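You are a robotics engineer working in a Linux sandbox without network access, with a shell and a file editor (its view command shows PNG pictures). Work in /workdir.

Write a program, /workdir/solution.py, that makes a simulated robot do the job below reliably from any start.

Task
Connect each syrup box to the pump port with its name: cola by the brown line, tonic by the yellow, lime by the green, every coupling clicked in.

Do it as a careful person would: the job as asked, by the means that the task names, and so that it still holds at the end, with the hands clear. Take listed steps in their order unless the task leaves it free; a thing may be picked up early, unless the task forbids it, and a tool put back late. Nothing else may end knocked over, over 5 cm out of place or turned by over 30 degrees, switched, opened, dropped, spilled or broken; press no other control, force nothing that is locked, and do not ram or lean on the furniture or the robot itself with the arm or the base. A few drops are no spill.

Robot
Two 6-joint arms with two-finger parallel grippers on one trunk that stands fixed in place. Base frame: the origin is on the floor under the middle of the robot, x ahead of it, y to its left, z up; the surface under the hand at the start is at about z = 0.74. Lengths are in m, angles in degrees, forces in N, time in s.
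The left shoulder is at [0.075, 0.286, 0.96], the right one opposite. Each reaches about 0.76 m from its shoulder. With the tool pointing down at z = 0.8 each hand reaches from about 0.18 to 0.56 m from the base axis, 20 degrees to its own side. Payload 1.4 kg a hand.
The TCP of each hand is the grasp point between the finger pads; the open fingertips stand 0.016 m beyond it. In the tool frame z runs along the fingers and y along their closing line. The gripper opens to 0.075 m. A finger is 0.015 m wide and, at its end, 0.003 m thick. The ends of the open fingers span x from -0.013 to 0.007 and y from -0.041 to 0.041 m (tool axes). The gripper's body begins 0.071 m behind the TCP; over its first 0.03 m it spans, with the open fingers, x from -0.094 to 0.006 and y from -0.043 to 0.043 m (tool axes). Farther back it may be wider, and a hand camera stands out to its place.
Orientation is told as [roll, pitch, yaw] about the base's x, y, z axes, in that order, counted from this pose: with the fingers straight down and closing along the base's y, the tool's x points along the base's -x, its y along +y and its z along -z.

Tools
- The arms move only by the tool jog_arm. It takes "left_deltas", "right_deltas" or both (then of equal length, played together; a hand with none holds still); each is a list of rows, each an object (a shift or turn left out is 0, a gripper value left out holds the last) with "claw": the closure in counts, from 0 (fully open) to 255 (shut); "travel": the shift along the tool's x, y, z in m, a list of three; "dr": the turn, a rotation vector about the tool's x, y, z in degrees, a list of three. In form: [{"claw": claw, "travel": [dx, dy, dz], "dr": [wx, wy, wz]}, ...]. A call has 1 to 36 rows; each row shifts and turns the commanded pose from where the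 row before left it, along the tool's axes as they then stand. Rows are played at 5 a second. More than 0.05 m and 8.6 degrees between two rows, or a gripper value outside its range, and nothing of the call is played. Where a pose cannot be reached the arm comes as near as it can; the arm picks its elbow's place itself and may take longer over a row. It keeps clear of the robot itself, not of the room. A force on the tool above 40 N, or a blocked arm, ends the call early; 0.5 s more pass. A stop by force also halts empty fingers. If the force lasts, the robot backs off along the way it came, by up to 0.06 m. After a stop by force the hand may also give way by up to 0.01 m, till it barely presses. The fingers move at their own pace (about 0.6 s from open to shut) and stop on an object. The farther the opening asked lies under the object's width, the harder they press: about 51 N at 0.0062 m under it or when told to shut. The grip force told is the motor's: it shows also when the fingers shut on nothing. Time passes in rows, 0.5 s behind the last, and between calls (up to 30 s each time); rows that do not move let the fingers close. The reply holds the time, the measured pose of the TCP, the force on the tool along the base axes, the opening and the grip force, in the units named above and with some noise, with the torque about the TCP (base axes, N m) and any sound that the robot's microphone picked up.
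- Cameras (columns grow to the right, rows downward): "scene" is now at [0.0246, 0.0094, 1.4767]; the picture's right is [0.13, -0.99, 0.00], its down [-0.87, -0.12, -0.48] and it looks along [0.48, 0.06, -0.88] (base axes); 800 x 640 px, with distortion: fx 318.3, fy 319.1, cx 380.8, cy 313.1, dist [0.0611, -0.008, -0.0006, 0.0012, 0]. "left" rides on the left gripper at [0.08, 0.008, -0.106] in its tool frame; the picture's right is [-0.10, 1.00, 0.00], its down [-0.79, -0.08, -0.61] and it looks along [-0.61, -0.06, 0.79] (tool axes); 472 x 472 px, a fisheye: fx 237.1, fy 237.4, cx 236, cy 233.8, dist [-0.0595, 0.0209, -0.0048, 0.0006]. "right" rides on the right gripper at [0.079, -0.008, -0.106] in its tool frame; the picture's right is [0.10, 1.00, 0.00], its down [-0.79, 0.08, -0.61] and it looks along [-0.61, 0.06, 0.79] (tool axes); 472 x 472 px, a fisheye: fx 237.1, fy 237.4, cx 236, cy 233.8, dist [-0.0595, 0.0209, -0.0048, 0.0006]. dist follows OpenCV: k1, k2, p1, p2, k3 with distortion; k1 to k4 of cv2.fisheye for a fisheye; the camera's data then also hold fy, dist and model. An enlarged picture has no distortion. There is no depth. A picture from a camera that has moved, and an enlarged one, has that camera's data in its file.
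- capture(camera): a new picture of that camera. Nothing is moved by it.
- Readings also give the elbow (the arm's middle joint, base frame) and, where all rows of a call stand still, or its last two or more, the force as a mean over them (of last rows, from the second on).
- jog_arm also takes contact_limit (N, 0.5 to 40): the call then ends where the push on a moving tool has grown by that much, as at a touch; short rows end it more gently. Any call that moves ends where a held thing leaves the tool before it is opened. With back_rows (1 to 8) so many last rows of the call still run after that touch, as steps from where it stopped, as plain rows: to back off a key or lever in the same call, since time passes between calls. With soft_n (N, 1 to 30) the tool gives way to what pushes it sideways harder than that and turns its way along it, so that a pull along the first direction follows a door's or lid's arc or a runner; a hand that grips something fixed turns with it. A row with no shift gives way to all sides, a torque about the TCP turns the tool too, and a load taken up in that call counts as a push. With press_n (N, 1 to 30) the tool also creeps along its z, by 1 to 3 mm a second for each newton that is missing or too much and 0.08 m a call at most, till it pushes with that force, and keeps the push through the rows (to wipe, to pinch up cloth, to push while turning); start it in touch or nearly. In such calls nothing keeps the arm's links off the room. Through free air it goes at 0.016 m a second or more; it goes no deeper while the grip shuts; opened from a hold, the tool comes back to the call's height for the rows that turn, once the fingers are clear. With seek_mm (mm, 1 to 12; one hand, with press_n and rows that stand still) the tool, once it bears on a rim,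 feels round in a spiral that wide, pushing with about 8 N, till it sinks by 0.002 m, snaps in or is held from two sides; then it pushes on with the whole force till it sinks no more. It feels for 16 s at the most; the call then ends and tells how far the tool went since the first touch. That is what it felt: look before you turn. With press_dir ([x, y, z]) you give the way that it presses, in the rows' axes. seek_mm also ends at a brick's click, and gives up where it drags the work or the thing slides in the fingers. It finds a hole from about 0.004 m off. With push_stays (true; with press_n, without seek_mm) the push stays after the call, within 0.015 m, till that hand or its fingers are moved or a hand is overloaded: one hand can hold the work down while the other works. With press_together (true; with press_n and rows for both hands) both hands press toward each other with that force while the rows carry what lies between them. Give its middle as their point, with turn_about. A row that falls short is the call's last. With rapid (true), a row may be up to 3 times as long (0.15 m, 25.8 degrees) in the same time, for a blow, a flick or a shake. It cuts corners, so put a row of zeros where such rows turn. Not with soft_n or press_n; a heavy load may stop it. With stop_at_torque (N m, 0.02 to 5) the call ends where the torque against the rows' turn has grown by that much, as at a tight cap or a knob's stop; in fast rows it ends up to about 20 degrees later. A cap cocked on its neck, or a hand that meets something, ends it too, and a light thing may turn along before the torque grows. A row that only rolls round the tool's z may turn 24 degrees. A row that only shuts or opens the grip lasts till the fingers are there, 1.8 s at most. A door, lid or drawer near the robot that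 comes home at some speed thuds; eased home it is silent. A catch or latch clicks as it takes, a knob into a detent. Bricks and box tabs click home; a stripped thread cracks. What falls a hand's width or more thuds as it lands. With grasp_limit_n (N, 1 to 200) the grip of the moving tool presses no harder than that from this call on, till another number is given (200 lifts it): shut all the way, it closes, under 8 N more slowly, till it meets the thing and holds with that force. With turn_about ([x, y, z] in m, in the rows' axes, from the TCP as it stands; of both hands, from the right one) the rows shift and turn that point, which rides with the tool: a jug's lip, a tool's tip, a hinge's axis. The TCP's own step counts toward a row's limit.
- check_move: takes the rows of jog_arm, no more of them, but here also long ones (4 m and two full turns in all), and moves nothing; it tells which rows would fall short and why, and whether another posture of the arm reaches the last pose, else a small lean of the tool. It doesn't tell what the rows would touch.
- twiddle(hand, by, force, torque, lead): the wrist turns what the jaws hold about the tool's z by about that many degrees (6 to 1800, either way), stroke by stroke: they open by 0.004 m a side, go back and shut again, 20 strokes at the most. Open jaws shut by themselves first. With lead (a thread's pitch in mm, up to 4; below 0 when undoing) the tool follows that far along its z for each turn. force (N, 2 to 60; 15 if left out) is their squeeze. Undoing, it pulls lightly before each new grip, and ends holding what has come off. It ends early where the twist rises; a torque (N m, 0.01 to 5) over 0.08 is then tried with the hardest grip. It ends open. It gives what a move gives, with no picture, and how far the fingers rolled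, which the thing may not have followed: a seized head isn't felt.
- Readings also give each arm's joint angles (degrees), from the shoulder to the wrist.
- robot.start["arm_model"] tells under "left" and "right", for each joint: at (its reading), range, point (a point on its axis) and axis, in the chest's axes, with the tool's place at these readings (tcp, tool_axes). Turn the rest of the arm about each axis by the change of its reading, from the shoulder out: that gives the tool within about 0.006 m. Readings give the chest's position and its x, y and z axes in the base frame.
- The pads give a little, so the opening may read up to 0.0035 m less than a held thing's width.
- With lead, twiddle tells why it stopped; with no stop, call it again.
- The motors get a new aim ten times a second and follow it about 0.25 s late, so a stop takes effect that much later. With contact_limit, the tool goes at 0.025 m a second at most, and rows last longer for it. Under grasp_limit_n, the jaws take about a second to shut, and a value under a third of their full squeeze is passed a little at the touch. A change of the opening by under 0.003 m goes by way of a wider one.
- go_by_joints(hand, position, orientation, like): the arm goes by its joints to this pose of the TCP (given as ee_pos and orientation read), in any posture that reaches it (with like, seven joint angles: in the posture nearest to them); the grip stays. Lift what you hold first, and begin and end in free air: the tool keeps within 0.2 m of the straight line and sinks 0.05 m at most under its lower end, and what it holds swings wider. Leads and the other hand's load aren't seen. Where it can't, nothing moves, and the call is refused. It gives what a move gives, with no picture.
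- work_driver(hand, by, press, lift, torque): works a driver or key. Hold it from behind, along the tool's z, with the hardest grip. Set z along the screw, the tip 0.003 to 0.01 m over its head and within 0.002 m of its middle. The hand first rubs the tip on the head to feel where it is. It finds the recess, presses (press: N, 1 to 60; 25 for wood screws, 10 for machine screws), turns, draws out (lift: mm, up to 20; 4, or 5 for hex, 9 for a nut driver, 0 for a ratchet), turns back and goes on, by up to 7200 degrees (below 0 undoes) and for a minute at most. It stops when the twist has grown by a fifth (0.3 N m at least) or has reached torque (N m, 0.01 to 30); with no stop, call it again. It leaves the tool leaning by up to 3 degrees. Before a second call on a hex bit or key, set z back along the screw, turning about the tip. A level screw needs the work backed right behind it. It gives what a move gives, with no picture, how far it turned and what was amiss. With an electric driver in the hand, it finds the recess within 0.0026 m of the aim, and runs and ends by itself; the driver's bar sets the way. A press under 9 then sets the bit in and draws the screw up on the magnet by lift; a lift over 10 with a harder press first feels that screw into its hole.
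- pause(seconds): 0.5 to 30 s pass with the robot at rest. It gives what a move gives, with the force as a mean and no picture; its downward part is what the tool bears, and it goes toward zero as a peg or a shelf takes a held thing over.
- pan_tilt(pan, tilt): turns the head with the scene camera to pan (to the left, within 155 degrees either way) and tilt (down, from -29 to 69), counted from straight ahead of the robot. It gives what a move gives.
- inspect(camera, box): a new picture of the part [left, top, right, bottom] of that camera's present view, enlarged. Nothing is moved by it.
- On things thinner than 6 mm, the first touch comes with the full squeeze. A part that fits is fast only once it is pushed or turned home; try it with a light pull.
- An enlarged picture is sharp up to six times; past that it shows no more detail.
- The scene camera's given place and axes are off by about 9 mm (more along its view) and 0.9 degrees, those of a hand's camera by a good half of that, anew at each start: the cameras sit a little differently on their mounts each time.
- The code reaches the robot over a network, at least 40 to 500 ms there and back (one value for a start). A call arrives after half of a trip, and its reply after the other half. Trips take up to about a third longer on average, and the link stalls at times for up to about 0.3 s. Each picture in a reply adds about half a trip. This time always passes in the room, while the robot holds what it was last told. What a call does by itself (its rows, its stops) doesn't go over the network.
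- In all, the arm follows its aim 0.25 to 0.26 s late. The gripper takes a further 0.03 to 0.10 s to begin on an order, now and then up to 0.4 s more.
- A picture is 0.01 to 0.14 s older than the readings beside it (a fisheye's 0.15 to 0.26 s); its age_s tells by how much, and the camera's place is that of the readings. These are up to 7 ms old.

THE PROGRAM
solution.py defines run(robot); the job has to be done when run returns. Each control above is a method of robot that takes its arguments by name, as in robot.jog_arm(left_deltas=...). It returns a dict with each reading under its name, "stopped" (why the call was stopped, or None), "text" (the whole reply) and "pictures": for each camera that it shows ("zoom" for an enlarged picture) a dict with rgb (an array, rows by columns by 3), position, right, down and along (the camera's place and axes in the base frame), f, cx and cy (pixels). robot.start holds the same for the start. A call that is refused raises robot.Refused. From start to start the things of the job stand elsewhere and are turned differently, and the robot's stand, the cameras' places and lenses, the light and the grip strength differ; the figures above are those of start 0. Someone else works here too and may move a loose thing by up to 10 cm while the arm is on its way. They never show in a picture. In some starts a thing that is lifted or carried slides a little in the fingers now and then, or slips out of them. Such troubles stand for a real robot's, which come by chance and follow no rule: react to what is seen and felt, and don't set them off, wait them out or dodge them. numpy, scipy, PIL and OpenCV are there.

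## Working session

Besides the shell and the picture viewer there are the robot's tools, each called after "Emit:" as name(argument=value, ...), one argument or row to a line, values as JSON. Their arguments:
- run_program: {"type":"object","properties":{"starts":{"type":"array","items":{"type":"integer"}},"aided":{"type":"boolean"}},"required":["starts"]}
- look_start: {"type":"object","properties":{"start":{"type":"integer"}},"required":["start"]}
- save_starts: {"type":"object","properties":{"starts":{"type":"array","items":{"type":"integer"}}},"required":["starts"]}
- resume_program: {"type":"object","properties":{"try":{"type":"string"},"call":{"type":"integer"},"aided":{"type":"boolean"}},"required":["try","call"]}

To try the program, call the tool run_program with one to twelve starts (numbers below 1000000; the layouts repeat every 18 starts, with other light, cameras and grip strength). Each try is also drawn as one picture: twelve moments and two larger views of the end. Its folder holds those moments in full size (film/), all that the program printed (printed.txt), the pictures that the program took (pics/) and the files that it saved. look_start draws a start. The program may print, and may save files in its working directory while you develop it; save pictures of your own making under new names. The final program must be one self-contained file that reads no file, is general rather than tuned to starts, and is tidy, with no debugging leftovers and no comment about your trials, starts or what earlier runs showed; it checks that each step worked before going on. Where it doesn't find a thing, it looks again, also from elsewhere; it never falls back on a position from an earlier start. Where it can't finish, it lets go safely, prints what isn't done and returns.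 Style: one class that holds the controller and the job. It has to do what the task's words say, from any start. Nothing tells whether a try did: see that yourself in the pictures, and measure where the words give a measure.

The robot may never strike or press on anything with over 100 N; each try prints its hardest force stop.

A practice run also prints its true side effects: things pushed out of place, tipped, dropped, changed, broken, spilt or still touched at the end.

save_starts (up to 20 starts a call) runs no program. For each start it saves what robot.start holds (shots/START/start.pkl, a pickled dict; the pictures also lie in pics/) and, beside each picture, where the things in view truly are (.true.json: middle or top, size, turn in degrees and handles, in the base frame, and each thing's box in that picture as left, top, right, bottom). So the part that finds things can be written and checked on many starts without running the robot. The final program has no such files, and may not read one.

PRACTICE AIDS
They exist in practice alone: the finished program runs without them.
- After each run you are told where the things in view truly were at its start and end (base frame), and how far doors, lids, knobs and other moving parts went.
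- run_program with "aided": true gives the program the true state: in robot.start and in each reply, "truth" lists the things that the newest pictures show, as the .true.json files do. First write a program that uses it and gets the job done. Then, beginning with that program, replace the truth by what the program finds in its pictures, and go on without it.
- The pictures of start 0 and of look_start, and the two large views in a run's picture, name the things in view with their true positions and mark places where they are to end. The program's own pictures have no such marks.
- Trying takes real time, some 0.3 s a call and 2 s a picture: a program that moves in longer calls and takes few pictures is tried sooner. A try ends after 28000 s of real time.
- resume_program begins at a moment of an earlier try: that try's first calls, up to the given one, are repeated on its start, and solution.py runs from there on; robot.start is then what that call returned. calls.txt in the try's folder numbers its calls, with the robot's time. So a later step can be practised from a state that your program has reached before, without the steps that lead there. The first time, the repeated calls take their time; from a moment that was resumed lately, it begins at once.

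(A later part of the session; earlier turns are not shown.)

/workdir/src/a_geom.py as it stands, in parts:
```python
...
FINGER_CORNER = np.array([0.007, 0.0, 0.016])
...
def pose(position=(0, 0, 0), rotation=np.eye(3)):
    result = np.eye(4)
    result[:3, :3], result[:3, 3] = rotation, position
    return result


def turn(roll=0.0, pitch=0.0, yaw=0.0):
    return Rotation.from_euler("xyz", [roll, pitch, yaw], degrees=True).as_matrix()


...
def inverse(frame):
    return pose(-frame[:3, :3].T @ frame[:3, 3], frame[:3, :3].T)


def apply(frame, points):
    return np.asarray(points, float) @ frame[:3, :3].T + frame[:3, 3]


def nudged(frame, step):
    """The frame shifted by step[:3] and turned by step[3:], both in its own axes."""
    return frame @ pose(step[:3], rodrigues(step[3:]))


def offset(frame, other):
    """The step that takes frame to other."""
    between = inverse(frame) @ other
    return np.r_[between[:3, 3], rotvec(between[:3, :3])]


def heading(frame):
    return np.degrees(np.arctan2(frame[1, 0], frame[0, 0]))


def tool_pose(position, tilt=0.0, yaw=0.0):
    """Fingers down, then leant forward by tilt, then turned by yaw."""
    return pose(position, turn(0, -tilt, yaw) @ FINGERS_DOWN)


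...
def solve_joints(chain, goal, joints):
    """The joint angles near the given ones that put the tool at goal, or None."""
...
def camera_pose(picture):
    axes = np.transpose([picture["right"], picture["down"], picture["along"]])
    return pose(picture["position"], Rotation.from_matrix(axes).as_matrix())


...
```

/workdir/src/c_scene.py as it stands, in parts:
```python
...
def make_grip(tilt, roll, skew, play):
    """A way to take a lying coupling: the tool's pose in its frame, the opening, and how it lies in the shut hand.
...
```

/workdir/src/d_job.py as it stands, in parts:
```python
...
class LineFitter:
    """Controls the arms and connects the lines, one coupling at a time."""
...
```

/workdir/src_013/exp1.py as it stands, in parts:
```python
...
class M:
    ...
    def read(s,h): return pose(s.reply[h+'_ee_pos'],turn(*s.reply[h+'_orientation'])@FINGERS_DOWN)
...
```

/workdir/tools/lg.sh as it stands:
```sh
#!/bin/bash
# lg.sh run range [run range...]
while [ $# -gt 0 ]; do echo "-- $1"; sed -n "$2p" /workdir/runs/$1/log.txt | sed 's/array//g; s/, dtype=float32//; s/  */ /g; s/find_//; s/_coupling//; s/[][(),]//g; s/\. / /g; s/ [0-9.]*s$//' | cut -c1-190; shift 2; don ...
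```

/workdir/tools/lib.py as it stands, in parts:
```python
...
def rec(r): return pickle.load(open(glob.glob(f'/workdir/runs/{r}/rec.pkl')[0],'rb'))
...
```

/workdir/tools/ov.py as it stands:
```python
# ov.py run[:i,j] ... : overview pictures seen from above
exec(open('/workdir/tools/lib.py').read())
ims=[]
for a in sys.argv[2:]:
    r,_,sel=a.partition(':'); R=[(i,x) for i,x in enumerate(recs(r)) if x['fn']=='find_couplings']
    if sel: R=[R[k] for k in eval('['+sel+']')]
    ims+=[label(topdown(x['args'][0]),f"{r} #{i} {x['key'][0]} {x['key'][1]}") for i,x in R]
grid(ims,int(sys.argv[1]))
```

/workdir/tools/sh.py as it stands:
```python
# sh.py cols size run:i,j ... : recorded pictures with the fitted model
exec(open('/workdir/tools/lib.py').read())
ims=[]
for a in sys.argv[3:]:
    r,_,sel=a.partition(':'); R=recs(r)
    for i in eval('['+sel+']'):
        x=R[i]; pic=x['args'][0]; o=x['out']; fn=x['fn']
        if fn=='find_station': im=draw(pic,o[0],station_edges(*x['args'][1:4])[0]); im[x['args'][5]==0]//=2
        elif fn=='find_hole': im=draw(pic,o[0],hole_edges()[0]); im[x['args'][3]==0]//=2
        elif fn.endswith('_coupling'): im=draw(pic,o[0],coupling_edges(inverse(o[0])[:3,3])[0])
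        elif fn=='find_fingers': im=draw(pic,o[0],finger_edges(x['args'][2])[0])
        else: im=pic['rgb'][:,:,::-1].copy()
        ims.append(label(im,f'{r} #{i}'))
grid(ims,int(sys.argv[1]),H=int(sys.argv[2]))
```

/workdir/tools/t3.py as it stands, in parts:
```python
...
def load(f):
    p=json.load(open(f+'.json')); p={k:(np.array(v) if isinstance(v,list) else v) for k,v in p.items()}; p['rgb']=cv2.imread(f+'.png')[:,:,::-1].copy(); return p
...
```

```bash
cd /workdir; cat > tools/t23.py <<'EOF'
exec(open('/workdir/tools/lib.py').read())
S=pickle.load(open('/workdir/shots/17/start.pkl','rb'))
class Rb: start=S
m=LineFitter(Rb()); m.arm=m.arms['left']
print(np.degrees(m.arm.chain.limits).T, np.degrees(m.arm.seed))
for c in (pose([.283,-.242,.749],turn(yaw=-102)),pose([.418,-.157,.749],turn(yaw=-92))):
    g=make_grip(30,0,0,.008); a=pose([0,0,.145])@c@g.tool; s=tool_pose(m.PARKING['left']); way=offset(s,a)
    for k in np.linspace(0,1,11):
        p=nudged(s,way*k); q=solve_joints(m.arm.chain,p,m.arm.seed); print(round(k,1),p[:3,3],None if q is None else np.degrees(q).round())
    for h in (0.1,.055,0): q=solve_joints(m.arm.chain,pose([0,0,h])@c@g.tool,m.arm.seed); print(h,None if q is None else np.degrees(q).round())
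EOF
python3 tools/t23.py; sed -n 1,40p runs/021_start197/calls.txt | cut -c1-150
```

```text
[[-148.  -88.    2.  -88.    2. -118.]
 [ 173.  118.  175.   88.  178.  118.]] [ 23.0667  -5.98   128.4678  39.0112  97.7058  21.8289]
0.0 [0.27 0.46 0.99] [-32.   6.  96.  78.  90. -32.]
0.1 [0.2715 0.3909 0.9815] [-20.  -2. 106.  75.  87. -30.]
0.2 [0.2731 0.3217 0.9731] [ -6.  -6. 112.  72.  84. -25.]
0.3 [0.2746 0.2526 0.9646] [ 10.  -8. 114.  67.  82. -20.]
0.4 [0.2761 0.1835 0.9561] [ 24.  -5. 114.  62.  80. -15.]
0.5 [0.2776 0.1143 0.9477] [ 36.   1. 111.  56.  79. -13.]
0.6 [0.2792 0.0452 0.9392] [ 45.   9. 104.  51.  79. -13.]
0.7 [ 0.2807 -0.0239  0.9307] [ 52.  19.  94.  48.  78. -16.]
0.8 [ 0.2822 -0.093   0.9223] [ 57.  30.  80.  48.  76. -21.]
0.9 [ 0.2837 -0.1622  0.9138] [ 61.  44.  60.  53.  74. -27.]
1.0 [ 0.2853 -0.2313  0.9054] None
0.1 [ 64.  65.  34.  56.  72. -34.]
0.055 [ 64.  65.  44.  46.  72. -34.]
0 [ 64.  69.  50.  37.  72. -34.]
0.0 [0.27 0.46 0.99] [-32.   6.  96.  78.  90. -32.]
0.1 [0.2848 0.3994 0.9815] [-21.   2. 102.  75.  87. -30.]
0.2 [0.2997 0.3388 0.9731] [ -9.  -1. 106.  72.  84. -26.]
0.3 [0.3145 0.2782 0.9646] [  3.   0. 107.  67.  82. -23.]
0.4 [0.3294 0.2176 0.9561] [ 14.   3. 106.  62.  80. -21.]
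0.5 [0.3442 0.157  0.9477] [ 23.   9. 102.  58.  79. -21.]
0.6 [0.359  0.0964 0.9392] [ 31.  15.  96.  54.  77. -22.]
0.7 [0.3739 0.0358 0.9307] [ 37.  24.  87.  52.  76. -25.]
0.8 [ 0.3887 -0.0249  0.9223] [ 41.  34.  74.  53.  74. -29.]
0.9 [ 0.4035 -0.0855  0.9138] [ 45.  46.  56.  57.  72. -34.]
1.0 [ 0.4184 -0.1461  0.9054] None
0.1 [ 48.  65.  33.  59.  70. -40.]
0.055 [ 48.  65.  44.  49.  70. -40.]
0 [ 48.  69.  49.  40.  70. -40.]
1 2.5 s jog_arm
2 4.5 s jog_arm
3 5.6 s pan_tilt
4 5.7 s capture
5 5.8 s inspect
6 7.4 s inspect
7 9.0 s inspect
8 10.4 s inspect
9 11.9 s inspect
10 14.4 s check_move
11 16.8 s jog_arm
12 16.9 s inspect
13 18.6 s go_by_joints
14 18.6 s inspect
15 20.2 s inspect
16 21.7 s inspect
17 24.2 s check_move
18 25.0 s go_by_joints
19 25.2 s inspect
20 26.7 s inspect
21 28.4 s inspect
22 31.6 s check_move
23 32.4 s go_by_joints
24 32.5 s inspect
25 34.1 s inspect
26 35.5 s inspect
27 37.9 s check_move
28 38.7 s go_by_joints
29 38.8 s inspect
30 40.2 s inspect
31 41.8 s inspect
32 43.8 s check_move
33 46.2 s jog_arm
34 46.3 s inspect
35 50.1 s jog_arm
36 50.2 s inspect
37 54.5 s jog_arm
38 54.6 s inspect
39 56.8 s jog_arm
40 56.9 s inspect
```

```bash
cd /workdir; tools/lg.sh 021_start197 28,62;  python3 tools/sh.py 4 400 021_start197:21,23,25,27,72,74,76,78
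```

```text
-- 021_start197
== 'pump' 'LIME' t 38.7
 #15 ports 'bL' 0.9 0.492 0.094 'bT' 0.88 0.491 0.201 'bC' 0.9 0.49 0.307
 #16 ports 'bL' 0.9 0.492 0.094 'pT' 0.86 0.48 -0.214 'pL' 0.86 0.478 -0.133 'pC' 0.87 0.475 -0.051
 #17 couplings 0.99 0.45 -0.188 -90 0.99 0.451 0.35 89 0.23 0.45 -0.143 84
 grip choice right rpy  9.2 -29.7 11.4 w 0.032 True room 2 clutter 0.01 margin 18
 #18 fingers -5.5 2.3 -5.1 -0  -0  0  0.69 0.79
 reach err -1.4 -0.9 -1.1 miss  0.5 0.2 -0.4 0.3 1 0.7 lag  0.1 0.1 -0.2 0.1 0.2 0  t 50.1
 #19 lying 0.04 -17.3 3.7 -4.2 1.3 1.5 -3.7 0.64 0.85
 reach err  0.4 0.2 -0.5 miss -0.1 -0.3 0.3 -0.1 -0.1 0.2 lag  0 -0 -0.1 0.1 0.2 0.1 t 54.5
 #20 lying 0.008  2.8 -3.6 -1.5 0.4 0.5 0.5 0.59 0.9 
 reach err  2.3 -0.3 1.8 miss  0.1 0.1 0.2 0 -0.3 -0.3 lag  0 0.1 0 0.1 0 -0.1 t 56.8
 #21 lying 0.008  3  0.3 0.6 -0  0.5 0  0.58 0.8 
 reach err -2.8 -0.4 1.7 miss -0.2 0.4 -0.2 -0.6 -0.2 0.7 lag -0.1 0.3 -0.1 -0.2 -0.1 0.3 t 58.7
 #22 lying 0.008  2.5 -1.8 0  -0.1 -0.2 0.1 0.55 0.77
 reach err -0.5 1.8 2.3 miss -0.3 0.1 0.6 -1 -0.1 0.3 lag -0.2 0.3 0.2 -0.7 -0.1 0.4 t 60.4
 #23 lying 0.008 -0.1 0.7 0.7 0.1 0.1 -0.4 0.57 0.84
 reach err -1 1.4 1.6 miss -0.3 0.1 0.3 -0.7 -0.1 0.1 lag -0.4 0.3 0.4 -1.1 -0.1 0.5 t 62.0
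 #24 lying 0.008  0.3 0.1 -0.1 -0.1 0  -0.1 0.57 0.76
 grip 0.0164 54.5
 reach err  2.2 0.3 -3.4 miss  0.2 -0.1 -0.9 1.7 -0 -0.9 lag -0.3 0.2 -0.1 -0.3 -0.1 -0  t 69.1
 #25 station -12.1 5  6.1 3.9 -1.2 -0.3 0.68 0.84
 reach err  2.3 -1.4 -1.8 miss  0.4 -0.5 0.2 0.4 0.2 0.2 lag -0.1 -0.1 -0 -0.1 -0 0.1 t 73.0
 #26 held 0.004  0.4 0.7 2.8 0.9 -1.9 -0.7 0.61 0.75
 corner -11.2 -0.9 -5.6
 #27 hole 11.1 -7.1 -0.6 0.27 0.88
 reach err  1.1 1.3 -0.5 miss -0.1 -0.2 0.1 0.4 -0.1 -0.4 lag -0.1 -0.2 0 0.1 -0 0.1 t 75.1
 #28 held 0.004 -0.4 -0.3 -0.5 -0  -0  -0  0.61 0.76
 corner -10.8 -0.6 -5.2
 #29 hole  8.3 12.6 -5.6 0.23 0.16
 reach err -0.1 -0 0.5 miss  0 0.1 -0.1 0.1 0 -0.1 lag -0.1 -0.1 -0 0.1 -0 0  t 76.9
 #30 held 0.004 -0.7 -0.2 -0.6 -0.1 0.2 0.2 0.64 0.77
 corner -10.1 -0.4 -4.6
 #31 hole  7  10.2 -2.4 0.22 0.13
 reach err  0.9 0.5 -0  miss -0 -0.2 0.4 -0.3 -0.1 -0.2 lag -0.1 -0.2 0.2 0 -0 -0.1 t 78.8
 #32 held 0.004  0.8 0.1 0.9 0  -0.3 -0.3 0.66 0.74
```

```bash
cd /workdir; grep find_hole runs/021_start197/log.txt | awk '{printf "%s ",$1}' | cut -c1-150; echo; python3 tools/sh.py 4 400 021_start197:25,27,29,31 021_start197:99,101,103,105
```

```text
#27 #29 #31 #33 #45 #47 #49 #51 #61 #63 #65 #67 #79 #81 #83 #85 #97 #99 #101 #103 #115 #117 #119 #121 #133 #135 #137 #139 #151 #153 #155 #157 #169 #17
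```

View /workdir/v/a.png

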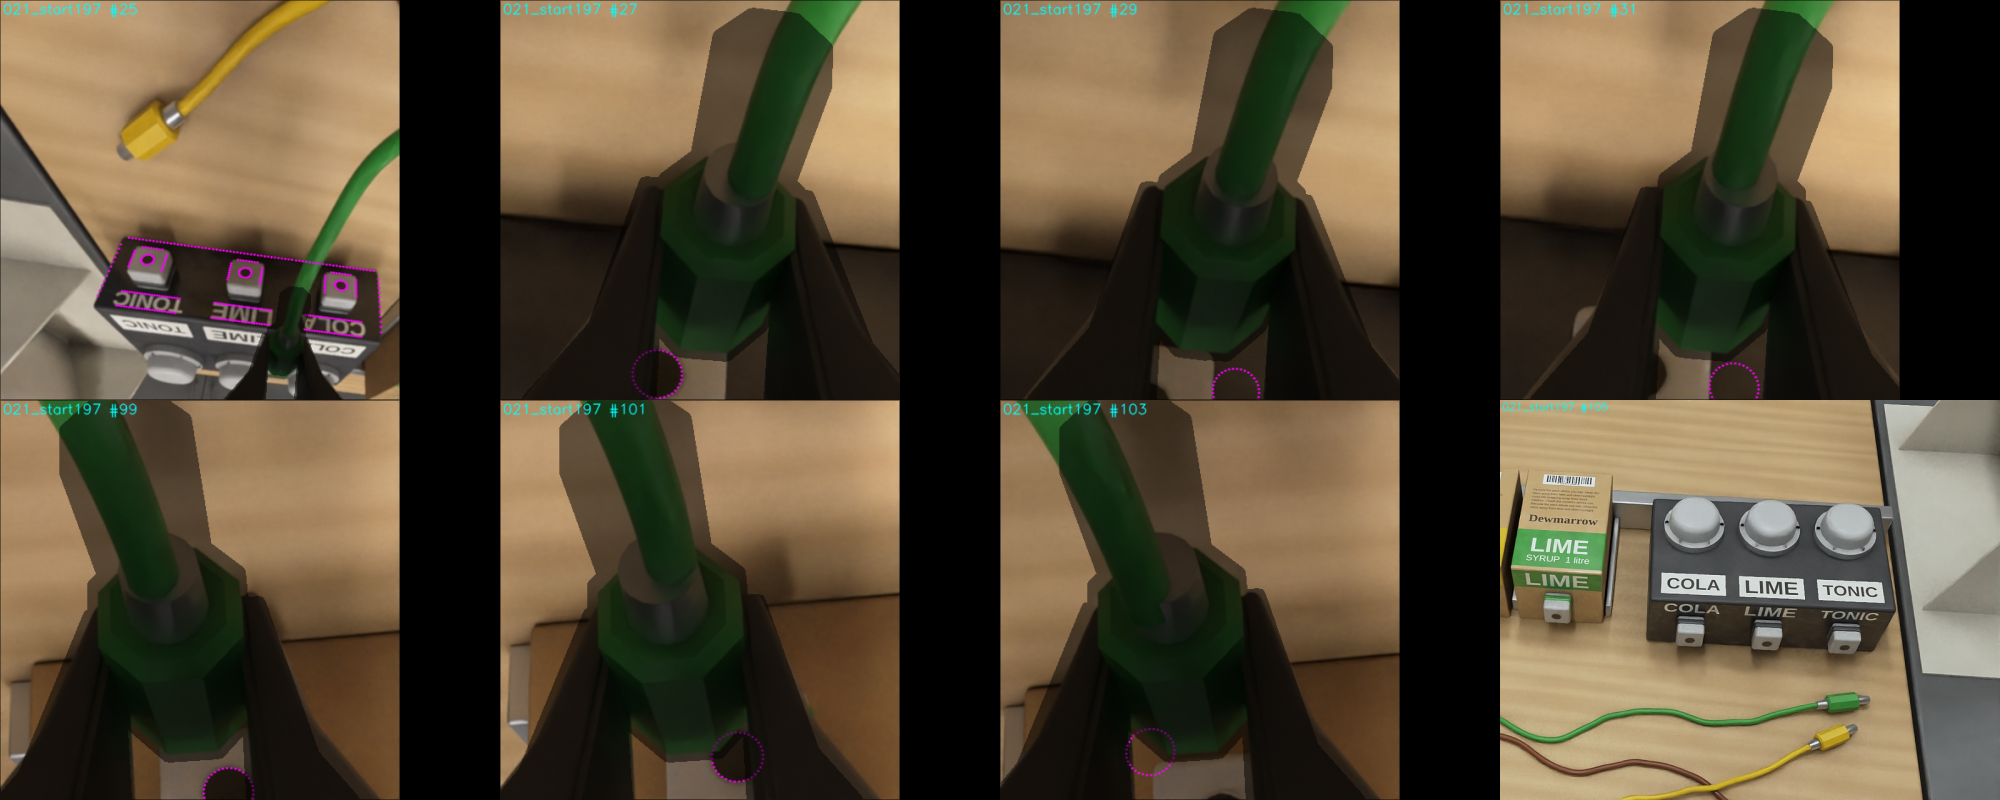

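```bash
cd /workdir; cat > tools/t24.py <<'EOF'
exec(open('/workdir/tools/lib.py').read())
X=[];Y=[];N=[]
for d in sorted(glob.glob('/workdir/runs/021_*')):
    R=pickle.load(open(d+'/rec.pkl','rb'))
    for i,x in enumerate(R):
        if x['fn']=='find_fingers':
            globals().setdefault('ME',{})[x['hand']]=inverse(x['args'][1])@x['out'][0]
        if x['fn']=='find_station' and x['out'][1]>.45:
            nxt=[y for y in R[i+1:i+3] if y['fn']=='find_hole' and y['out'][1]>.5 and y['out'][2]>.7]
            if not nxt: continue
            y=nxt[0]; E=ME[x['hand']]
            cam=lambda r:r['tool']@inverse(E)@inverse(r['tool'])@camera_pose(r['args'][0])
            a=cam(x)@x['out'][0]; b=cam(y)@y['out'][0]; e=cam(x)@x['args'][4]
            true=turn(yaw=heading(e)); Re=a[:3,:3]@true.T
            D=y['tool'][:3,3]-x['tool'][:3,3]
            X.append(1e3*(np.eye(3)-Re)@D); Y.append(1e3*(b-a)[:3,3]); N.append((d[-3:],i,x['key'][0][0]))
X=np.array(X);Y=np.array(Y); print(len(X),'mean',Y.mean(0),'sd',Y.std(0),'pred sd',X.std(0),'resid mean',(Y-X).mean(0),'sd',(Y-X).std(0),'max',np.abs(Y).max(0),np.abs(Y-X).max(0))
for k in range(3): print(k,np.polyfit(X[:,k],Y[:,k],1),np.corrcoef(X[:,k],Y[:,k])[0,1])
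EOF
python3 tools/t24.py; tools/lg.sh 021_start189 17,86
```

```text
72 mean [ 5.1455 -1.7135 -2.0597] sd [3.7189 5.9114 2.2369] pred sd [3.4921 3.5829 1.1754] resid mean [ 5.538  -1.0035 -1.878 ] sd [2.9631 3.6248 1.8042] max [13.7883 13.7457  6.4987] [13.4411  8.0191  5.1092]
0 [0.7071 5.4231] 0.6639393908460424
1 [ 1.3493 -0.7555] 0.8178188037771299
2 [ 1.1328 -1.8538] 0.5952431282288235
-- 021_start189
 reach err 0.1 0.4 2.6 miss  0.1 0.4 -0.1 -0.1 0.3 -0.3 lag  0 0.6 -0 -0.6 -0.1 -0.1 t 43.1
 #10 lying 0.008  0.5 -0  0.2 0.1 0.1 -0.2 0.41 0.72
 reach err 0.1 1 2.4 miss  0.2 0.4 -0.2 -0.2 0.3 -0.3 lag  0.1 0.8 -0.1 -0.6 0 -0.3 t 46.0
 #11 lying 0.008  0.1 -0.1 -0.2 -0  -0  -0.1 0.42 0.7 
 grip 0.0169 50.1
 reach err  8.7 -5.5 0  miss -0 -0.7 0.3 2.4 0.1 0.5 lag  0.1 0.5 0 0.2 0.1 -0  t 54.6
 #12 station -11.7 11.7 2.4 3.3 -0.1 -2.7 0.64 0.84
 reach err -5.9 4 -8  miss  0 -0.8 -0.7 -0.1 0.1 -0.2 lag  0.1 0.1 -0.3 0.1 0.1 -0.1 t 59.2
 #13 held 0.004  2.5 -0.3 1.1 0.2 -0.3 0.6 0.58 0.77
 corner -12.6 0.5 -4.4
 #14 hole  9.4 -11.4 -3.5 0.76 0.95
 reach err  2.3 -2.6 2.7 miss -0.1 0.1 0.5 -0.1 -0.1 -0.1 lag  0 0.1 -0.1 0.1 0.1 -0.2 t 62.5
 #15 held 0.004 -1.2 0.6 -0.1 0.2 0.3 -0.1 0.59 0.76
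 corner -11.4 -0.1 -4.4
 #16 hole 2  0.6 1.1 0.8 1 
 reach err -6.7 0.5 -3.8 miss -0.2 -0.2 -0.1 -1.2 0.8 0.4 lag  0 0.1 -0.1 0.1 0.1 -0.2 t 66.2
 bear 8 tip  0.1 -0.3 -3.7  0.2 1.1 -0.8 F -8 0 0.
 bear 26 tip  9.7 4.3 -1.3  0.3 -0.5 -0.2 F -6 2 -1.
 ! 75.8 'stopped in row 10 left hand: the arm was blocked; the commanded pose is now the measured one'
 bear 31 tip 10.3 4.7 -0.5  0.8 0.6 -0.5 F -2 -0 1.
 ! 79.0 'stopped in row 11 left hand: the arm was blocked; the commanded pose is now the measured one'
 bear 31 tip 11.9 5 0.4  0.9 0.4 -0.7 F -4 -1 0.
 ! 82.2 'stopped in row 11 left hand: the arm was blocked; the commanded pose is now the measured one'
 bear 31 tip 11.6 5.4 0  0.2 1.2 1.7 F -5 -0 -0.
 ! 85.2 'stopped in row 10 left hand: the arm was blocked; the commanded pose is now the measured one'
 bear 31 tip 11 4.9 -0.9  1.9 1.6 -3.7 F -3 -0 1.
 ! 88.5 'stopped in row 12 left hand: the arm was blocked; the commanded pose is now the measured one'
 bear 31 tip 12.2 6.1 0.4  1.5 3.3 -1.2 F -6 -1 0.
 ! 91.7 'stopped in row 10 left hand: the arm was blocked; the commanded pose is now the measured one'
 bear 31 tip 10.2 5.2 -4.1  1.6 0.1 -1.1 F -3 1 -0.
 bear 0 tip  8.4 4.1 -4.9  1.1 0.5 -0.3 F -2 0 -0.
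 bear -3 tip -0.2 3.7 -7.4 1.3 2.1 0.1 F  2 0 -0.
 bear -6 tip -32.7 9.9 -21.9  2.9 6.9 -0.7 F  2 -2 -1.
 reach err  4.2 -0 1.4 miss  0.1 -0.4 0.9 -0.4 -0.7 -0.3 lag  0 0.1 -0.1 0.1 0.1 -0.2 t 98.2
 reach err 11.8 -1.7 7.7 miss  0.3 -0.1 1.3 1.1 -0.9 -0.1 lag  0.2 -0 0.6 0.1 -0.3 -0.3 t 100.5
 #17 station  2.1 15.4 0.2 -0.7 0.2 -3.6 0.65 0.79
 reach err -5 1.2 -5.9 miss -0.1 -0.6 -0.3 -0.3 0.2 0.1 lag  0.1 -0.3 0.5 -0 -0.2 -0.2 t 105.0
 #18 held 0.004  0.4 -0.1 -0  -0.3 -0.1 -0.4 0.57 0.71
 corner -11.8 -0.1 -4.3
 #19 hole  7.3 -11.5 -1.8 0.8  0.89
 reach err  5.6 -3 3.6 miss  0 -0.1 1 -0.1 -0.3 -0.5 lag  0.1 -0.3 1 -0 -0.4 -0.4 t 108.0
 #20 held 0.004 -0.4 0.4 -0.2 0.1 0.1 0  0.59 0.73
 corner -11.5 -0.4 -4.2
 #21 hole 3.5 1.3 0.6 0.79 1 
 reach err -8.3 2.1 -3.9 miss -0.2 -0 -0.5 -1.3 0.4 0.1 lag  0.1 -0.3 1 -0 -0.4 -0.4 t 111.7
 bear 8 tip -1.3 0.9 -6.7  0.4 1.2 -0.4 F -7 2 0.
 ! 116.9 'stopped in row 8 left hand: the arm was blocked; the commanded pose is now the measured one'
 bear 26 tip -1.3 0.7 -6.3  0.5 1.3 -1  F -2 -1 0.
 bear 0 tip -4.2 -0.9 -8.7  0.1 1.3 -0.9 F  2 -1 -1.
 reach err -0.1 0.8 -1.7 miss  0.1 -0 -0.5 0.8 -0.1 -0.1 lag  0.1 -0.3 1 -0 -0.4 -0.4 t 120.1
 reach err  5.1 -1.4 1.3 miss -0 0.7 -1.6 3.2 -0.5 -0.1 lag  0.1 -0.3 0.2 0.7 -0.6 -0.5 t 122.4
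 #22 station -11.7 10.5 1.2 -0  -0.1 0.1 0.63 0.82
 reach err  0.1 0.9 -1.5 miss  0.1 -0.2 -0.1 0.2 0.1 0.1 lag  0.2 -0.4 0.2 0.9 -0.6 -0.4 t 126.8
 #23 held 0.004  1.5 -0.6 0.4 -0.1 -0.3 -0.1 0.59 0.75
 corner -13 0.2 -4.5
 #24 hole  8.2 -11.1 -1.7 0.74 0.96
 reach err  1.4 -0.7 0.1 miss -0 0.1 -0.3 0.9 -0.1 0.1 lag  0.2 -0.4 0 1.3 -0.6 -0.4 t 129.6
 #25 held 0.004 -1.9 1  -0.2 0.3 0.1 0.4 0.57 0.71
 corner -11.1 -0.8 -4.4
 #26 hole 1.2 0.3 0.5 0.79 1 
 reach err -6.6 -0.2 -1  miss -0.3 0.3 -0.4 -0.9 0.6 0.2 lag  0.2 -0.4 0 1.3 -0.6 -0.4 t 133.5
 bear 8 tip  0.6 -0.8 2.6 -0 0.7 -0.6 F -6 1 -0.
 ! 138.7 'stopped in row 8 left hand: the arm was blocked; the commanded pose is now the measured one'
 bear 26 tip  0.6 -0.9 2.8  0.3 0.7 -1.4 F -2 -0 0.
 bear 0 tip -2 -2.5 1.2  0 1.1 -0.9 F  0 0 -0.
 reach err  1.3 -1.3 2.8 miss -0 0.2 0.5 -0.5 0.1 -0.2 lag  0.2 -0.4 0 1.3 -0.6 -0.4 t 141.8
 SETBACK the coupling did not click in t 141.8
 lay  0.406 -0.088 0.743 -91.27474750919612
 reach err 4.5 3.6 1.9 miss  0.3 0.1 0.5 -0.6 -1.1 -0.6 lag  0.2 -0.4 0 1.3 -0.6 -0.4 t 147.7
== 'pump' 'COLA' t 155.0
```

```bash
cd /workdir; python3 tools/sh.py 4 400 021_start189:12,13,14,16,22,24,25,26; grep -h "bear 8" runs/021_start{189,196}/log.txt | sed 's/  */ /g' | cut -c1-60 | head -40
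```

```text
 bear 8 tip [ 0.1 -0.3 -3.7] [ 0.2 1.1 -0.8] F [-8. 0. 0.]
 bear 8 tip [-1.3 0.9 -6.7] [ 0.4 1.2 -0.4] F [-7. 2. 0.]
 bear 8 tip [ 0.6 -0.8 2.6] [-0. 0.7 -0.6] F [-6. 1. -0.]
 bear 8 tip [-2.1 0. -4.4] [ 0.3 1.1 -0.4] F [-7. 0. -0.]
 bear 8 tip [ 0.5 -1. -3. ] [ 0.1 0.7 -0.8] F [-6. 0. -1.]
 bear 8 tip [ 0.3 -0.7 1.3] [ 0.1 0.8 -0.7] F [-7. 0. 0.]
 bear 8 tip [ 0.1 -0.8 -2.5] [ 0. 0.5 -0.6] F [-6. -1. -1.]
 bear 8 tip [ 1.3 -0.1 -3.3] [ 0.1 0.4 -0.7] F [-6. 0. -0.]
 bear 8 tip [ 0.4 -1.2 2.5] [-0.1 0.5 -0.7] F [-7. 1. -0.]
 bear 8 tip [ 0. 0.2 -2.3] [-0. 0.5 -0.1] F [-7. -1. -1.]
 bear 8 tip [ 1.4 0.3 -4.8] [ 0.2 0.3 -0.4] F [-7. 0. -1.]
 bear 8 tip [-0.1 -0.6 0.5] [ 0. 0.9 -1. ] F [-7. 0. 0.]
 bear 8 tip [4.7 1.8 1.2] [0. 0. 0.5] F [-8. 1. 0.]
 bear 8 tip [ 9.6 -4.4 0.7] [-0.7 -0.4 -0.6] F [-5. -0. -3.]
 bear 8 tip [ 0.5 0.3 -4.6] [ 0.1 0.7 -0. ] F [-6. 1. -0.]
 bear 8 tip [ 1.1 3.2 -5. ] [0.2 0.8 0.3] F [-7. 2. -2.]
 bear 8 tip [7.9 1.8 4.2] [-0.1 -0.6 0.4] F [-6. 1. -2.]
 bear 8 tip [11. -3.4 1.1] [-0.2 -1. -0.5] F [-6. -2. -3.]
 bear 8 tip [8.5 1.4 2.9] [ 0.4 -0.8 0.3] F [-8. 1. -2.]
 bear 8 tip [ 6.5 2.3 -1.5] [ 0.4 -0.1 0.1] F [-6. -1. -4.]
 bear 8 tip [ 5.9 -2.5 2.2] [-0.3 -0.1 -0.1] F [-7. 0. -1.]
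 bear 8 tip [14.9 6.6 18.5] [ 1.8 -2.3 -0.3] F [-8. 0. 2.]
 bear 8 tip [18.2 -1.2 12.9] [-0.2 -0.9 -0. ] F [-11. -1. -1
 bear 8 tip [ 5.8 -1.6 2.4] [-0. -0.3 -0. ] F [-11. -3. -0.]
 bear 8 tip [ 7.5 -4.4 -0.8] [-0.2 0.1 -0.5] F [-5. -1. -3.]
 bear 8 tip [ 5.6 -0.2 0.9] [ 0.2 0.2 -0.2] F [-5. 0. -4.]
 bear 8 tip [ 6.6 -0.9 1.4] [-0.1 -0.6 -0.2] F [-6. -0. -4.]
 bear 8 tip [ 5.9 -2. -0.3] [-0. -0.3 0.3] F [-6. -2. -4.]
 bear 8 tip [ 1.5 0.5 -0.1] [-0.1 0.2 0.1] F [-7. 1. -0.]
 bear 8 tip [ 1.8 0. -2.5] [-0.2 0.3 0.3] F [-7. 1. -2.]
 bear 8 tip [ 3.1 -0.8 3. ] [-0.2 0.3 0.2] F [-8. -0. -1.]
```

View /workdir/v/a.png

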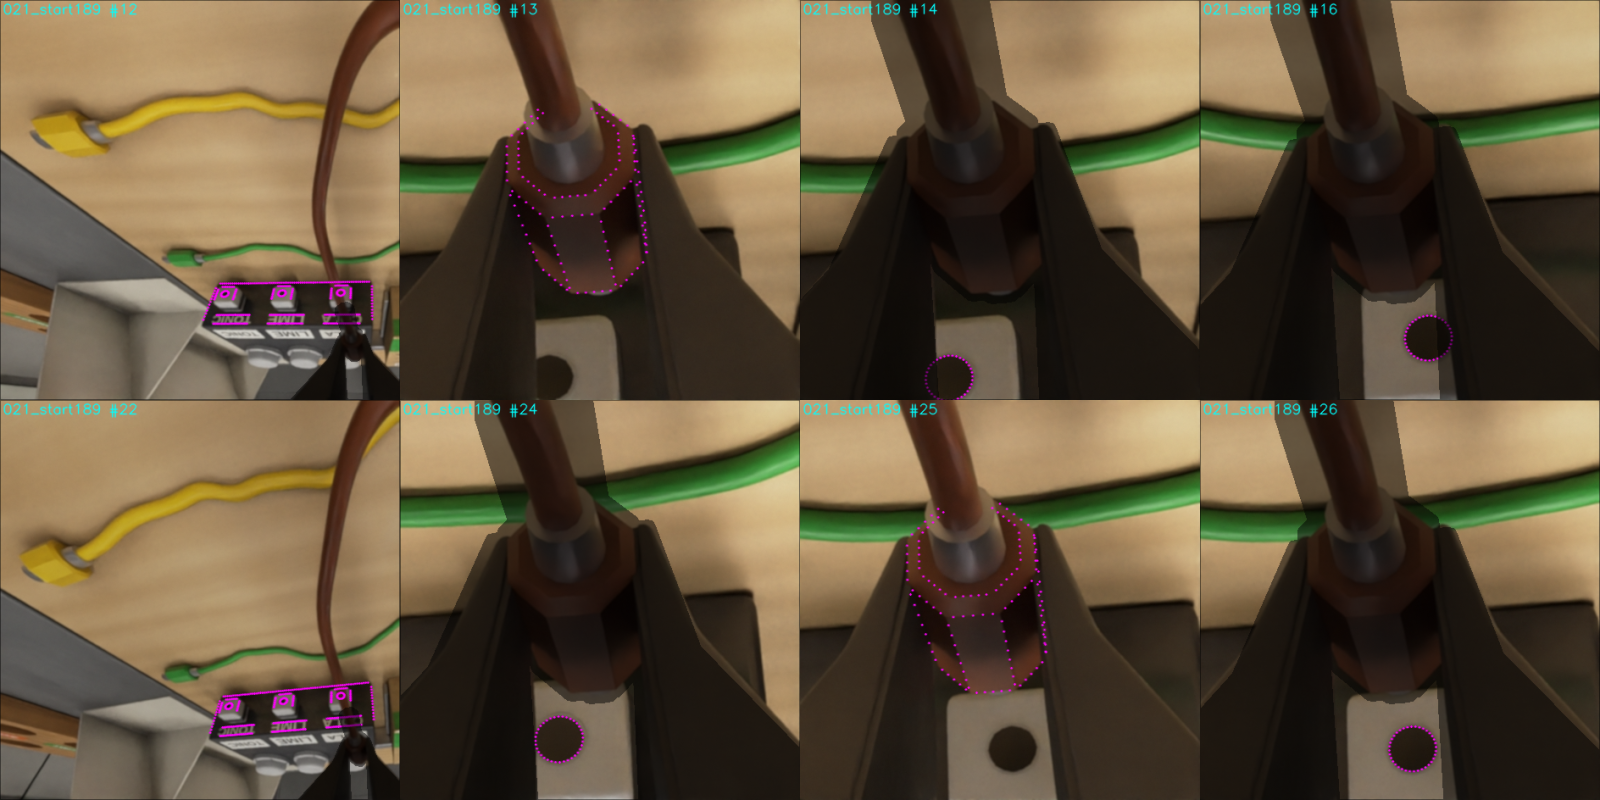

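```bash
cd /workdir; python3 tools/ov.py 3 021_start191:1,2,-1 021_start189:4,6,7 021_start181:5,6,-1; tools/lg.sh 021_start189 357,380
```

```text
-- 021_start189
== 'box' 'LIME' t 638.7
 #124 ports 'bC' 0.89 0.485 0.398 'bT' 0.93 0.485 0.294 'bL' 0.91 0.485 0.189 'pC' 0.9 0.483 0.073
 #125 ports 'pC' 0.89 0.483 0.073 'pT' 0.91 0.47 -0.086
 #126 couplings 0.8 0.465 0.409 48 0.3 0.288 -0.505 -18 0.21 0.255 -0.464 138
 grip choice left rpy -17.2 -28.9 8.5 w 0.026 True room 0 clutter 0.00 margin 49
 reach err -3.7 -1.7 -4.1 miss  0.1 -0.3 -0.3 -0.3 0.5 0.4 lag  0 -0.1 -0.2 -0.2 0 0  t 649.4
 #127 lying 0.04  10.2 4.2 -13.7 -6.4 -1  -2.3 0.58 0.87
 reach err 1.6 1.3 2.9 miss -0.1 0.3 0.3 -0.4 -0.4 0.1 lag -0 0 0 -0.4 -0.2 0.1 t 656.0
 #128 lying 0.008  0.1 -1.2 1.6 -4  -0.2 -0.1 0.59 0.89
 reach err -0.1 0 0.5 miss -0.1 0.1 0 -0.3 -0.3 -0.2 lag -0.1 0.1 0 -0.5 -0.3 -0  t 659.3
 #129 lying 0.008 -0.2 -2.5 0.1 -0.1 0  0.2 0.55 0.79
 reach err -1.4 -0.8 5.4 miss  0 1.3 0.1 -2 0.1 -0  lag -0.1 0.8 0 -1.3 -0.3 -0  t 662.7
 #130 lying 0.008 -1  -4.8 -0.8 -0.4 1.1 0.5 0.49 0.81
 reach err -4 3.1 4.9 miss  0.5 1.4 -0.7 -0.7 -0 0.8 lag  0.2 1.4 -0.4 -1.4 -0.3 0.4 t 665.5
 #131 lying 0.008 -0.3 -0  -0.3 -0.2 0.2 -0.3 0.5 0.8
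 reach err -3.4 3.1 5  miss  0.4 1.4 -0.6 -0.9 -0.4 0.2 lag  0.4 1.6 -0.7 -1.6 -0.5 0.5 t 668.2
 #132 lying 0.008 -0  -0.7 -0.4 0.1 -0.1 0.1 0.51 0.82
 SETBACK the fingers did not get round the coupling t 668.2
== 'box' 'LIME' t 673.4
 #133 ports 'bC' 0.89 0.485 0.398 'bT' 0.93 0.485 0.294 'bL' 0.91 0.485 0.189 'pC' 0.9 0.483 0.073
 #134 ports 'pC' 0.89 0.483 0.073 'pT' 0.91 0.47 -0.086
 #135 couplings 0.86 0.466 0.406 48 0.3 0.288 -0.505 -18 0.21 0.256 -0.464 144
 SETBACK the coupling lay out of reach t 673.4
== 'box' 'LIME' t 681.2
```

View /workdir/v/a.png

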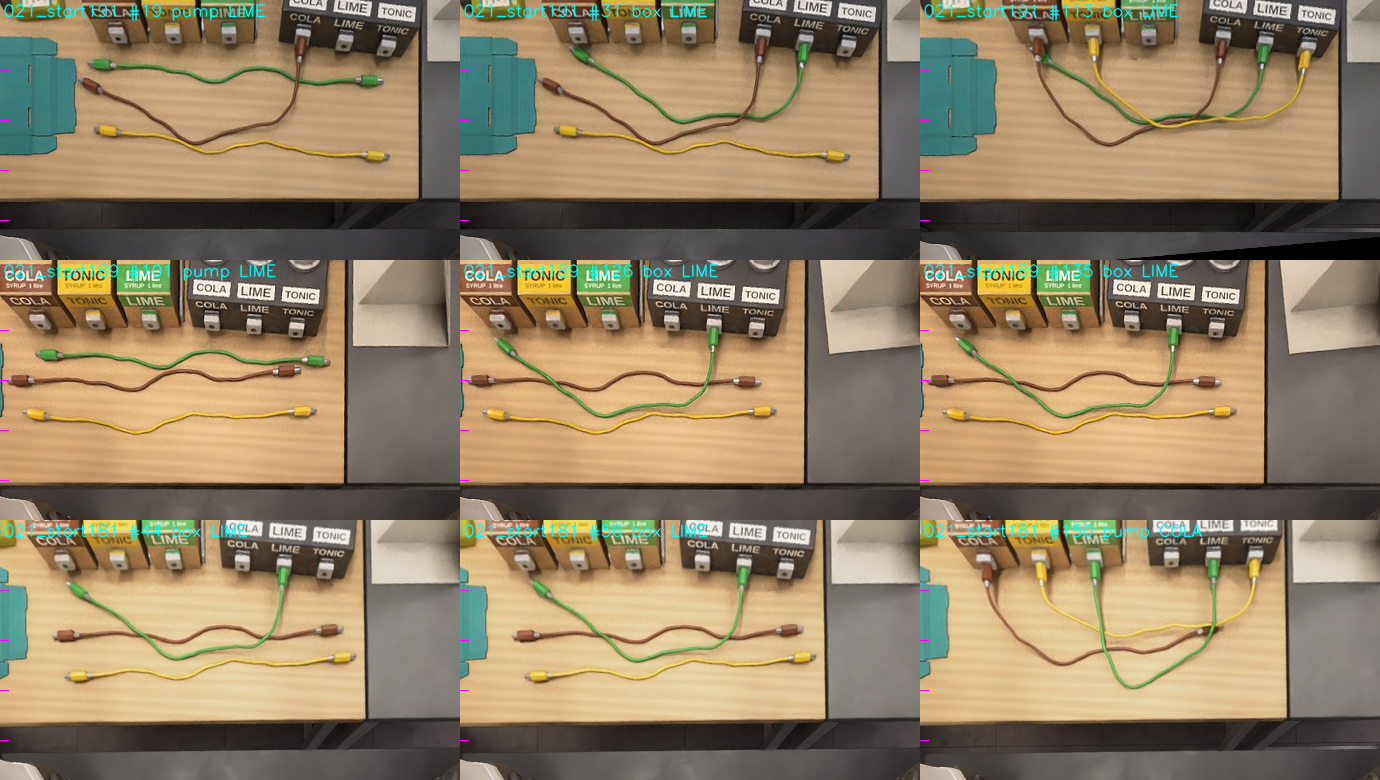

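```bash
cd /workdir; tools/lg.sh 021_start181 119,128 021_start181 240,250 021_start194 166,178 021_start189 296,306 021_start189 395,407 | cut -c1-140; grep -n "18.5\]\|12.9\]" runs/021_start189/log.txt | cut -c1-30
```

```text
-- 021_start181
 #50 lying 0.008 -0.3 -0  -0.2 0  0.1 -0.1 0.5  0.81
 grip 0.017 58.7
 reach err  5.1 -5.3 -8.7 miss -0.4 -1.9 0.7 1.3 -0.5 -0.4 lag -0.1 0.6 -0.1 -0.9 -0 0.2 t 197.7
 #51 station  0.3 0.4 9  2.3 1.9 -3.1 0.64 0.88
 reach err  1.8 -0.2 -5.4 miss  0.1 -0.9 0 1 0.1 -0  lag -0 0.1 -0 -0.4 0 0.2 t 201.7
 #52 held 0.004 -0  -1.3 3.3 2.6 -0.4 -1.2 0.53 0.39
 #53 held 0.01  9.4 -1.7 5.8 -1  -22.7 -0.2 0.53 0.38
 SETBACK the coupling was not to be seen in the fingers t 201.7
 lay 0.517 0.347 0.737 52.41523735481088
 reach err  0.8 -3.6 0.6 miss -0.3 0.1 -0 0.1 0.6 0.2 lag -0 0.1 -0 -0.4 0 0.2 t 208.8
-- 021_start181
 reach err 1 1.2 0.3 miss  0.2 -0.2 0.3 -0.2 -0 -0.2 lag  0.3 -0.7 0.1 -0.1 -0 -0.1 t 393.2
 #96 lying 0.008 -0  -1.3 1.5 0.6 0.4 -0.1 0.56 0.91
 reach err -0 1.3 -0.1 miss  0.1 0.2 -0.4 0.6 -0.2 0.1 lag  0.3 -0.6 -0.1 0.2 -0.1 -0.1 t 395.6
 #97 lying 0.008 -0.5 -2.1 0.5 0.2 0.3 0.1 0.46 0.88
 reach err -4 1.1 2.1 miss  0 0.2 0.1 -1.4 -0.4 -0  lag  0.3 -0.5 -0.1 -0.5 -0.3 -0.1 t 397.9
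 #98 lying 0.008 -0.3 -1  0.6 -0.2 0.2 0.2 0.4  0.82
 reach err -5.3 2.1 1.4 miss  0.1 0.3 -0.2 -1.1 -0.5 0.3 lag  0.3 -0.5 -0.1 -1.1 -0.6 -0.1 t 400.1
 #99 lying 0.008  0.3 0.1 0  -0  -0  0.1 0.41 0.8 
 reach err -5 1.6 1.2 miss  0.1 0.2 -0.2 -1 -0.4 0.2 lag  0.3 -0.4 -0.1 -1.4 -0.8 0  t 402.3
 #100 lying 0.008  0  -0.7 -0.3 -0.1 0.2 0  0.4  0.79
 SETBACK the fingers did not get round the coupling t 402.3
-- 021_start194
 reach err  0.5 -3.4 -4.6 miss  0.9 -1.1 0.2 0.3 0.3 0.9 lag  0.3 -0.6 0.1 0.2 0 0.2 t 296.4
 #60 lying 0.04  19.2 -11.2 -4  -2.5 -1.8 6.8 0.65 0.93
 reach err  1.5 -2.6 -1.3 miss  0.4 -0.6 0.3 -0.1 -0.5 -0.4 lag  0.5 -0.9 0.2 0.1 -0.3 -0  t 301.9
 #61 lying 0.008 -0.3 1.6 -0.1 -1  0.2 -0.7 0.56 0.91
 reach err  2.4 -0.8 0.1 miss  0 -0.1 0 0.5 -0.5 0.4 lag  0.5 -0.9 0.3 0.4 -0.5 -0  t 304.6
 #62 lying 0.008 -0.7 1.8 0.6 0.2 0.3 -0.2 0.6  0.85
 reach err -1.2 -2.5 0.8 miss  0.3 0 0.1 -0.6 -0.2 0.3 lag  0.5 -0.9 0.3 0.1 -0.6 0.2 t 307.4
 #63 lying 0.008 -0.4 1.1 0.5 0.1 0.3 0  0.53 0.75
 reach err -1.8 -2.6 0.1 miss  0.1 -0.1 -0 -0.5 -0.4 0.1 lag  0.5 -0.9 0.3 -0.2 -0.9 0.2 t 310.2
 #64 lying 0.008 -0.9 0.8 0.2 -0.1 0  0.1 0.53 0.71
 reach err 7.9 3.3 1.8 miss 0.3 0.1 0.8 0.5 0.3 0.1 lag  0.6 -0.9 0.7 -0.2 -0.7 0.2 t 312.7
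 #65 lying 0.008  0.9 -0.3 0.4 0.2 -0.2 0.5 0.58 0.72
 SETBACK the fingers did not get round the coupling t 312.7
-- 021_start189
 grip choice left rpy  9.2 -29.7 3.4 w 0.029 True room 0 clutter 0.00 margin 59
 reach err 2.1 3.8 0.9 miss  0.2 0.1 0.2 -0.6 -0.7 -0.6 lag  0 0.1 0.1 -0.3 -0 0  t 520.4
 #102 lying 0.04 -9.2 14.9 -6.7 1  0.1 -3.6 0.62 0.87
 reach err  1.2 2.1 -0.5 miss  0.2 0 -0.1 -0.1 -0.1 0  lag  0.1 0.1 0.1 -0.4 -0.1 0  t 527.4
 #103 lying 0.008 -0.1 -0.1 -0.1 0.6 0.4 1  0.61 0.84
 reach err  1.4 -1 2.5 miss  0 0.3 -0.2 0.5 -0 -0.1 lag  0.1 0.2 -0.1 -0.1 -0.1 -0.1 t 531.0
 #104 lying 0.008  2.3 -3.1 0.8 0.2 0.5 -0  0.54 0.72
 reach err  4.1 -3.1 16.8 miss  0.2 1.5 0.7 -1 0.5 -0  lag  0.2 1 0.3 -0.6 0.2 -0.1 t 534.2
 #105 lying 0.008  0.4 -0  -0.7 0.7 0.2 0.2 0.55 0.75
 ! 537.5 'stopped in row 3 left hand: the force on the tool passed its limit at 40 N the readings are from after the stop; the commanded pos
 SETBACK stopped in row 3 left hand: the force on the tool passed its limit at 40 N the readings are from after the stop; the commanded pose
-- 021_start189
 reach err -2.6 -1.6 -2.2 miss  0.3 -0.2 -0.1 -0.4 0.9 0.7 lag  0 -0.1 -0 -0.2 0.1 0  t 710.2
 #145 lying 0.04  11.2 4.4 -10.3 1.4 -1.3 -2.5 0.6 0.9
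 reach err 1.3 1.3 1.1 miss  0.3 -0.1 0.6 -0.4 0.3 0.3 lag  0.1 -0.2 0.3 -0.4 0.3 0.2 t 717.1
 #146 lying 0.008  0.6 -0.4 1.1 2.1 -0.3 0.9 0.59 0.9 
 reach err -1.1 0.3 -1  miss  0.2 0.1 -0.5 0.8 0.1 0.1 lag  0.2 -0.1 -0 -0 0.3 0.2 t 720.4
 #147 lying 0.008 -2.1 -3.3 1.1 0.1 0.5 -0.4 0.51 0.85
 reach err -5.5 -1.5 3.5 miss -0.2 1.1 -0.3 -1.8 -0.5 -0.2 lag  0.1 0.5 -0.2 -0.8 0.1 0.2 t 723.7
 #148 lying 0.008  0.3 -2  0.2 0.2 0.2 -0.1 0.46 0.75
 reach err -7.4 -0.3 3.1 miss  0 1.1 -0.5 -1.6 -0.4 0.6 lag  0.1 1.1 -0.5 -1.4 -0.1 0.2 t 726.7
 #149 lying 0.008  0.7 0.2 0.2 -0.2 -0  0  0.45 0.75
 reach err -6.8 -0.9 3.1 miss -0.1 0.8 0.3 -2.8 -0.5 0.6 lag  0.1 1.3 -0.5 -1.7 -0.4 0.6 t 729.6
 #150 lying 0.008 -0.2 -0.1 -0.2 0.1 0.1 0.1 0.44 0.76
 SETBACK the fingers did not get round the coupling t 729.6
```

```bash
cd /workdir; cat > tools/t25.py <<'EOF'
exec(open('/workdir/tools/lib.py').read())
C=[];rows=[]
for d in sorted(glob.glob('/workdir/runs/021_*')+glob.glob('/workdir/runs/013_*')):
    R=pickle.load(open(d+'/rec.pkl','rb')); ME={}; Z={}
    for i,x in enumerate(R):
        if x['fn']=='find_fingers':
            ME[x['hand']]=inverse(x['args'][1])@x['out'][0]; C.append(offset(x['args'][1],x['out'][0])[:3]*1e3)
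        if x['fn']=='find_lying_coupling' and R[min(i+1,len(R)-1)]['fn']!='find_lying_coupling' and x['args'][3]<.01:
            cam=x['tool']@inverse(ME[x['hand']])@inverse(x['tool'])@camera_pose(x['args'][0]); c=cam@x['out'][0]
            tips=apply(inverse(c)@x['tool'],[FINGER_CORNER+[0,s*x['width']/2,0] for s in(1,-1)])
            Z.setdefault(x['hand'],[]).append(round(1e3*tips[:,2].min(),1))
    if '021' in d:
        for h in Z: print(d[-3:],h[0],(offset(np.eye(4),ME[h])[:3]*1e3).round(1),[float(v) for v in Z[h]][:9])
C=np.array(C); print(len(C),C.mean(0),C.std(0))
EOF
python3 tools/t25.py; python3 tools/sh.py 4 400 021_start181:52,100 021_start189:150,105
```

```text
180 r [  6.    1.4 -10.2] [-5.3, -4.9, -5.1]
180 l [0.4 0.6 1.9] [-6.7, -6.9, -6.3]
181 l [ 0.4 -4.1  0.8] [-3.7, -2.9, -3.8, -5.3, -5.3, -5.4]
181 r [-0.   6.1 -5.5] [-5.8, -5.7, 60.7]
182 r [-1.8  3.7  0.2] [-6.1, -5.8, -4.8]
182 l [ 6.7  0.9 -4.2] [-6.3, -6.3, -3.2]
183 r [-1.8 -0.2 -2.7] [-6.2, -5.8, -6.4]
183 l [4.5 2.4 0.2] [-6.3, -6.1, -6.6]
187 r [  8.1  -6.8 -10.1] [-5.8, -5.9, -6.1]
187 l [ 6.6  3.5 -8.6] [-5.8, -6.3, -6.2]
189 l [-2.7 -3.5  5.4] [-3.5, -3.4, -3.7, -4.0, 10.3, -0.4, -3.8, -3.9, -4.0]
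189 r [-2.5 -2.9  2.2] [-5.2, -4.2]
191 r [-0.8  0.7  8.8] [-5.6, -4.9, -5.8]
191 l [-1.3 -3.5 -4.1] [-5.8, -6.0]
194 r [ 1.5  1.7 -1.7] [-4.6, -5.6, -4.4, -5.6]
194 l [ 1.9 -1.6 -8.7] [-4.7, -4.9, -4.8]
196 l [5.8 1.5 2.2] [-4.9, -5.3, -4.4, -4.8]
196 r [-1.9  3.  -0.9] [-6.0, -5.3, -5.8]
197 r [-5.5  2.3 -5.1] [-5.4, -3.6, -5.6, -5.3]
197 l [ -3.7  -2.8 -10.6] [-3.9, -3.5, -3.5, -3.5, -3.7, 16.7, -4.1, -3.8]
46 [ 0.5863 -1.2227 -2.0287] [3.6398 3.6794 4.8606]
```

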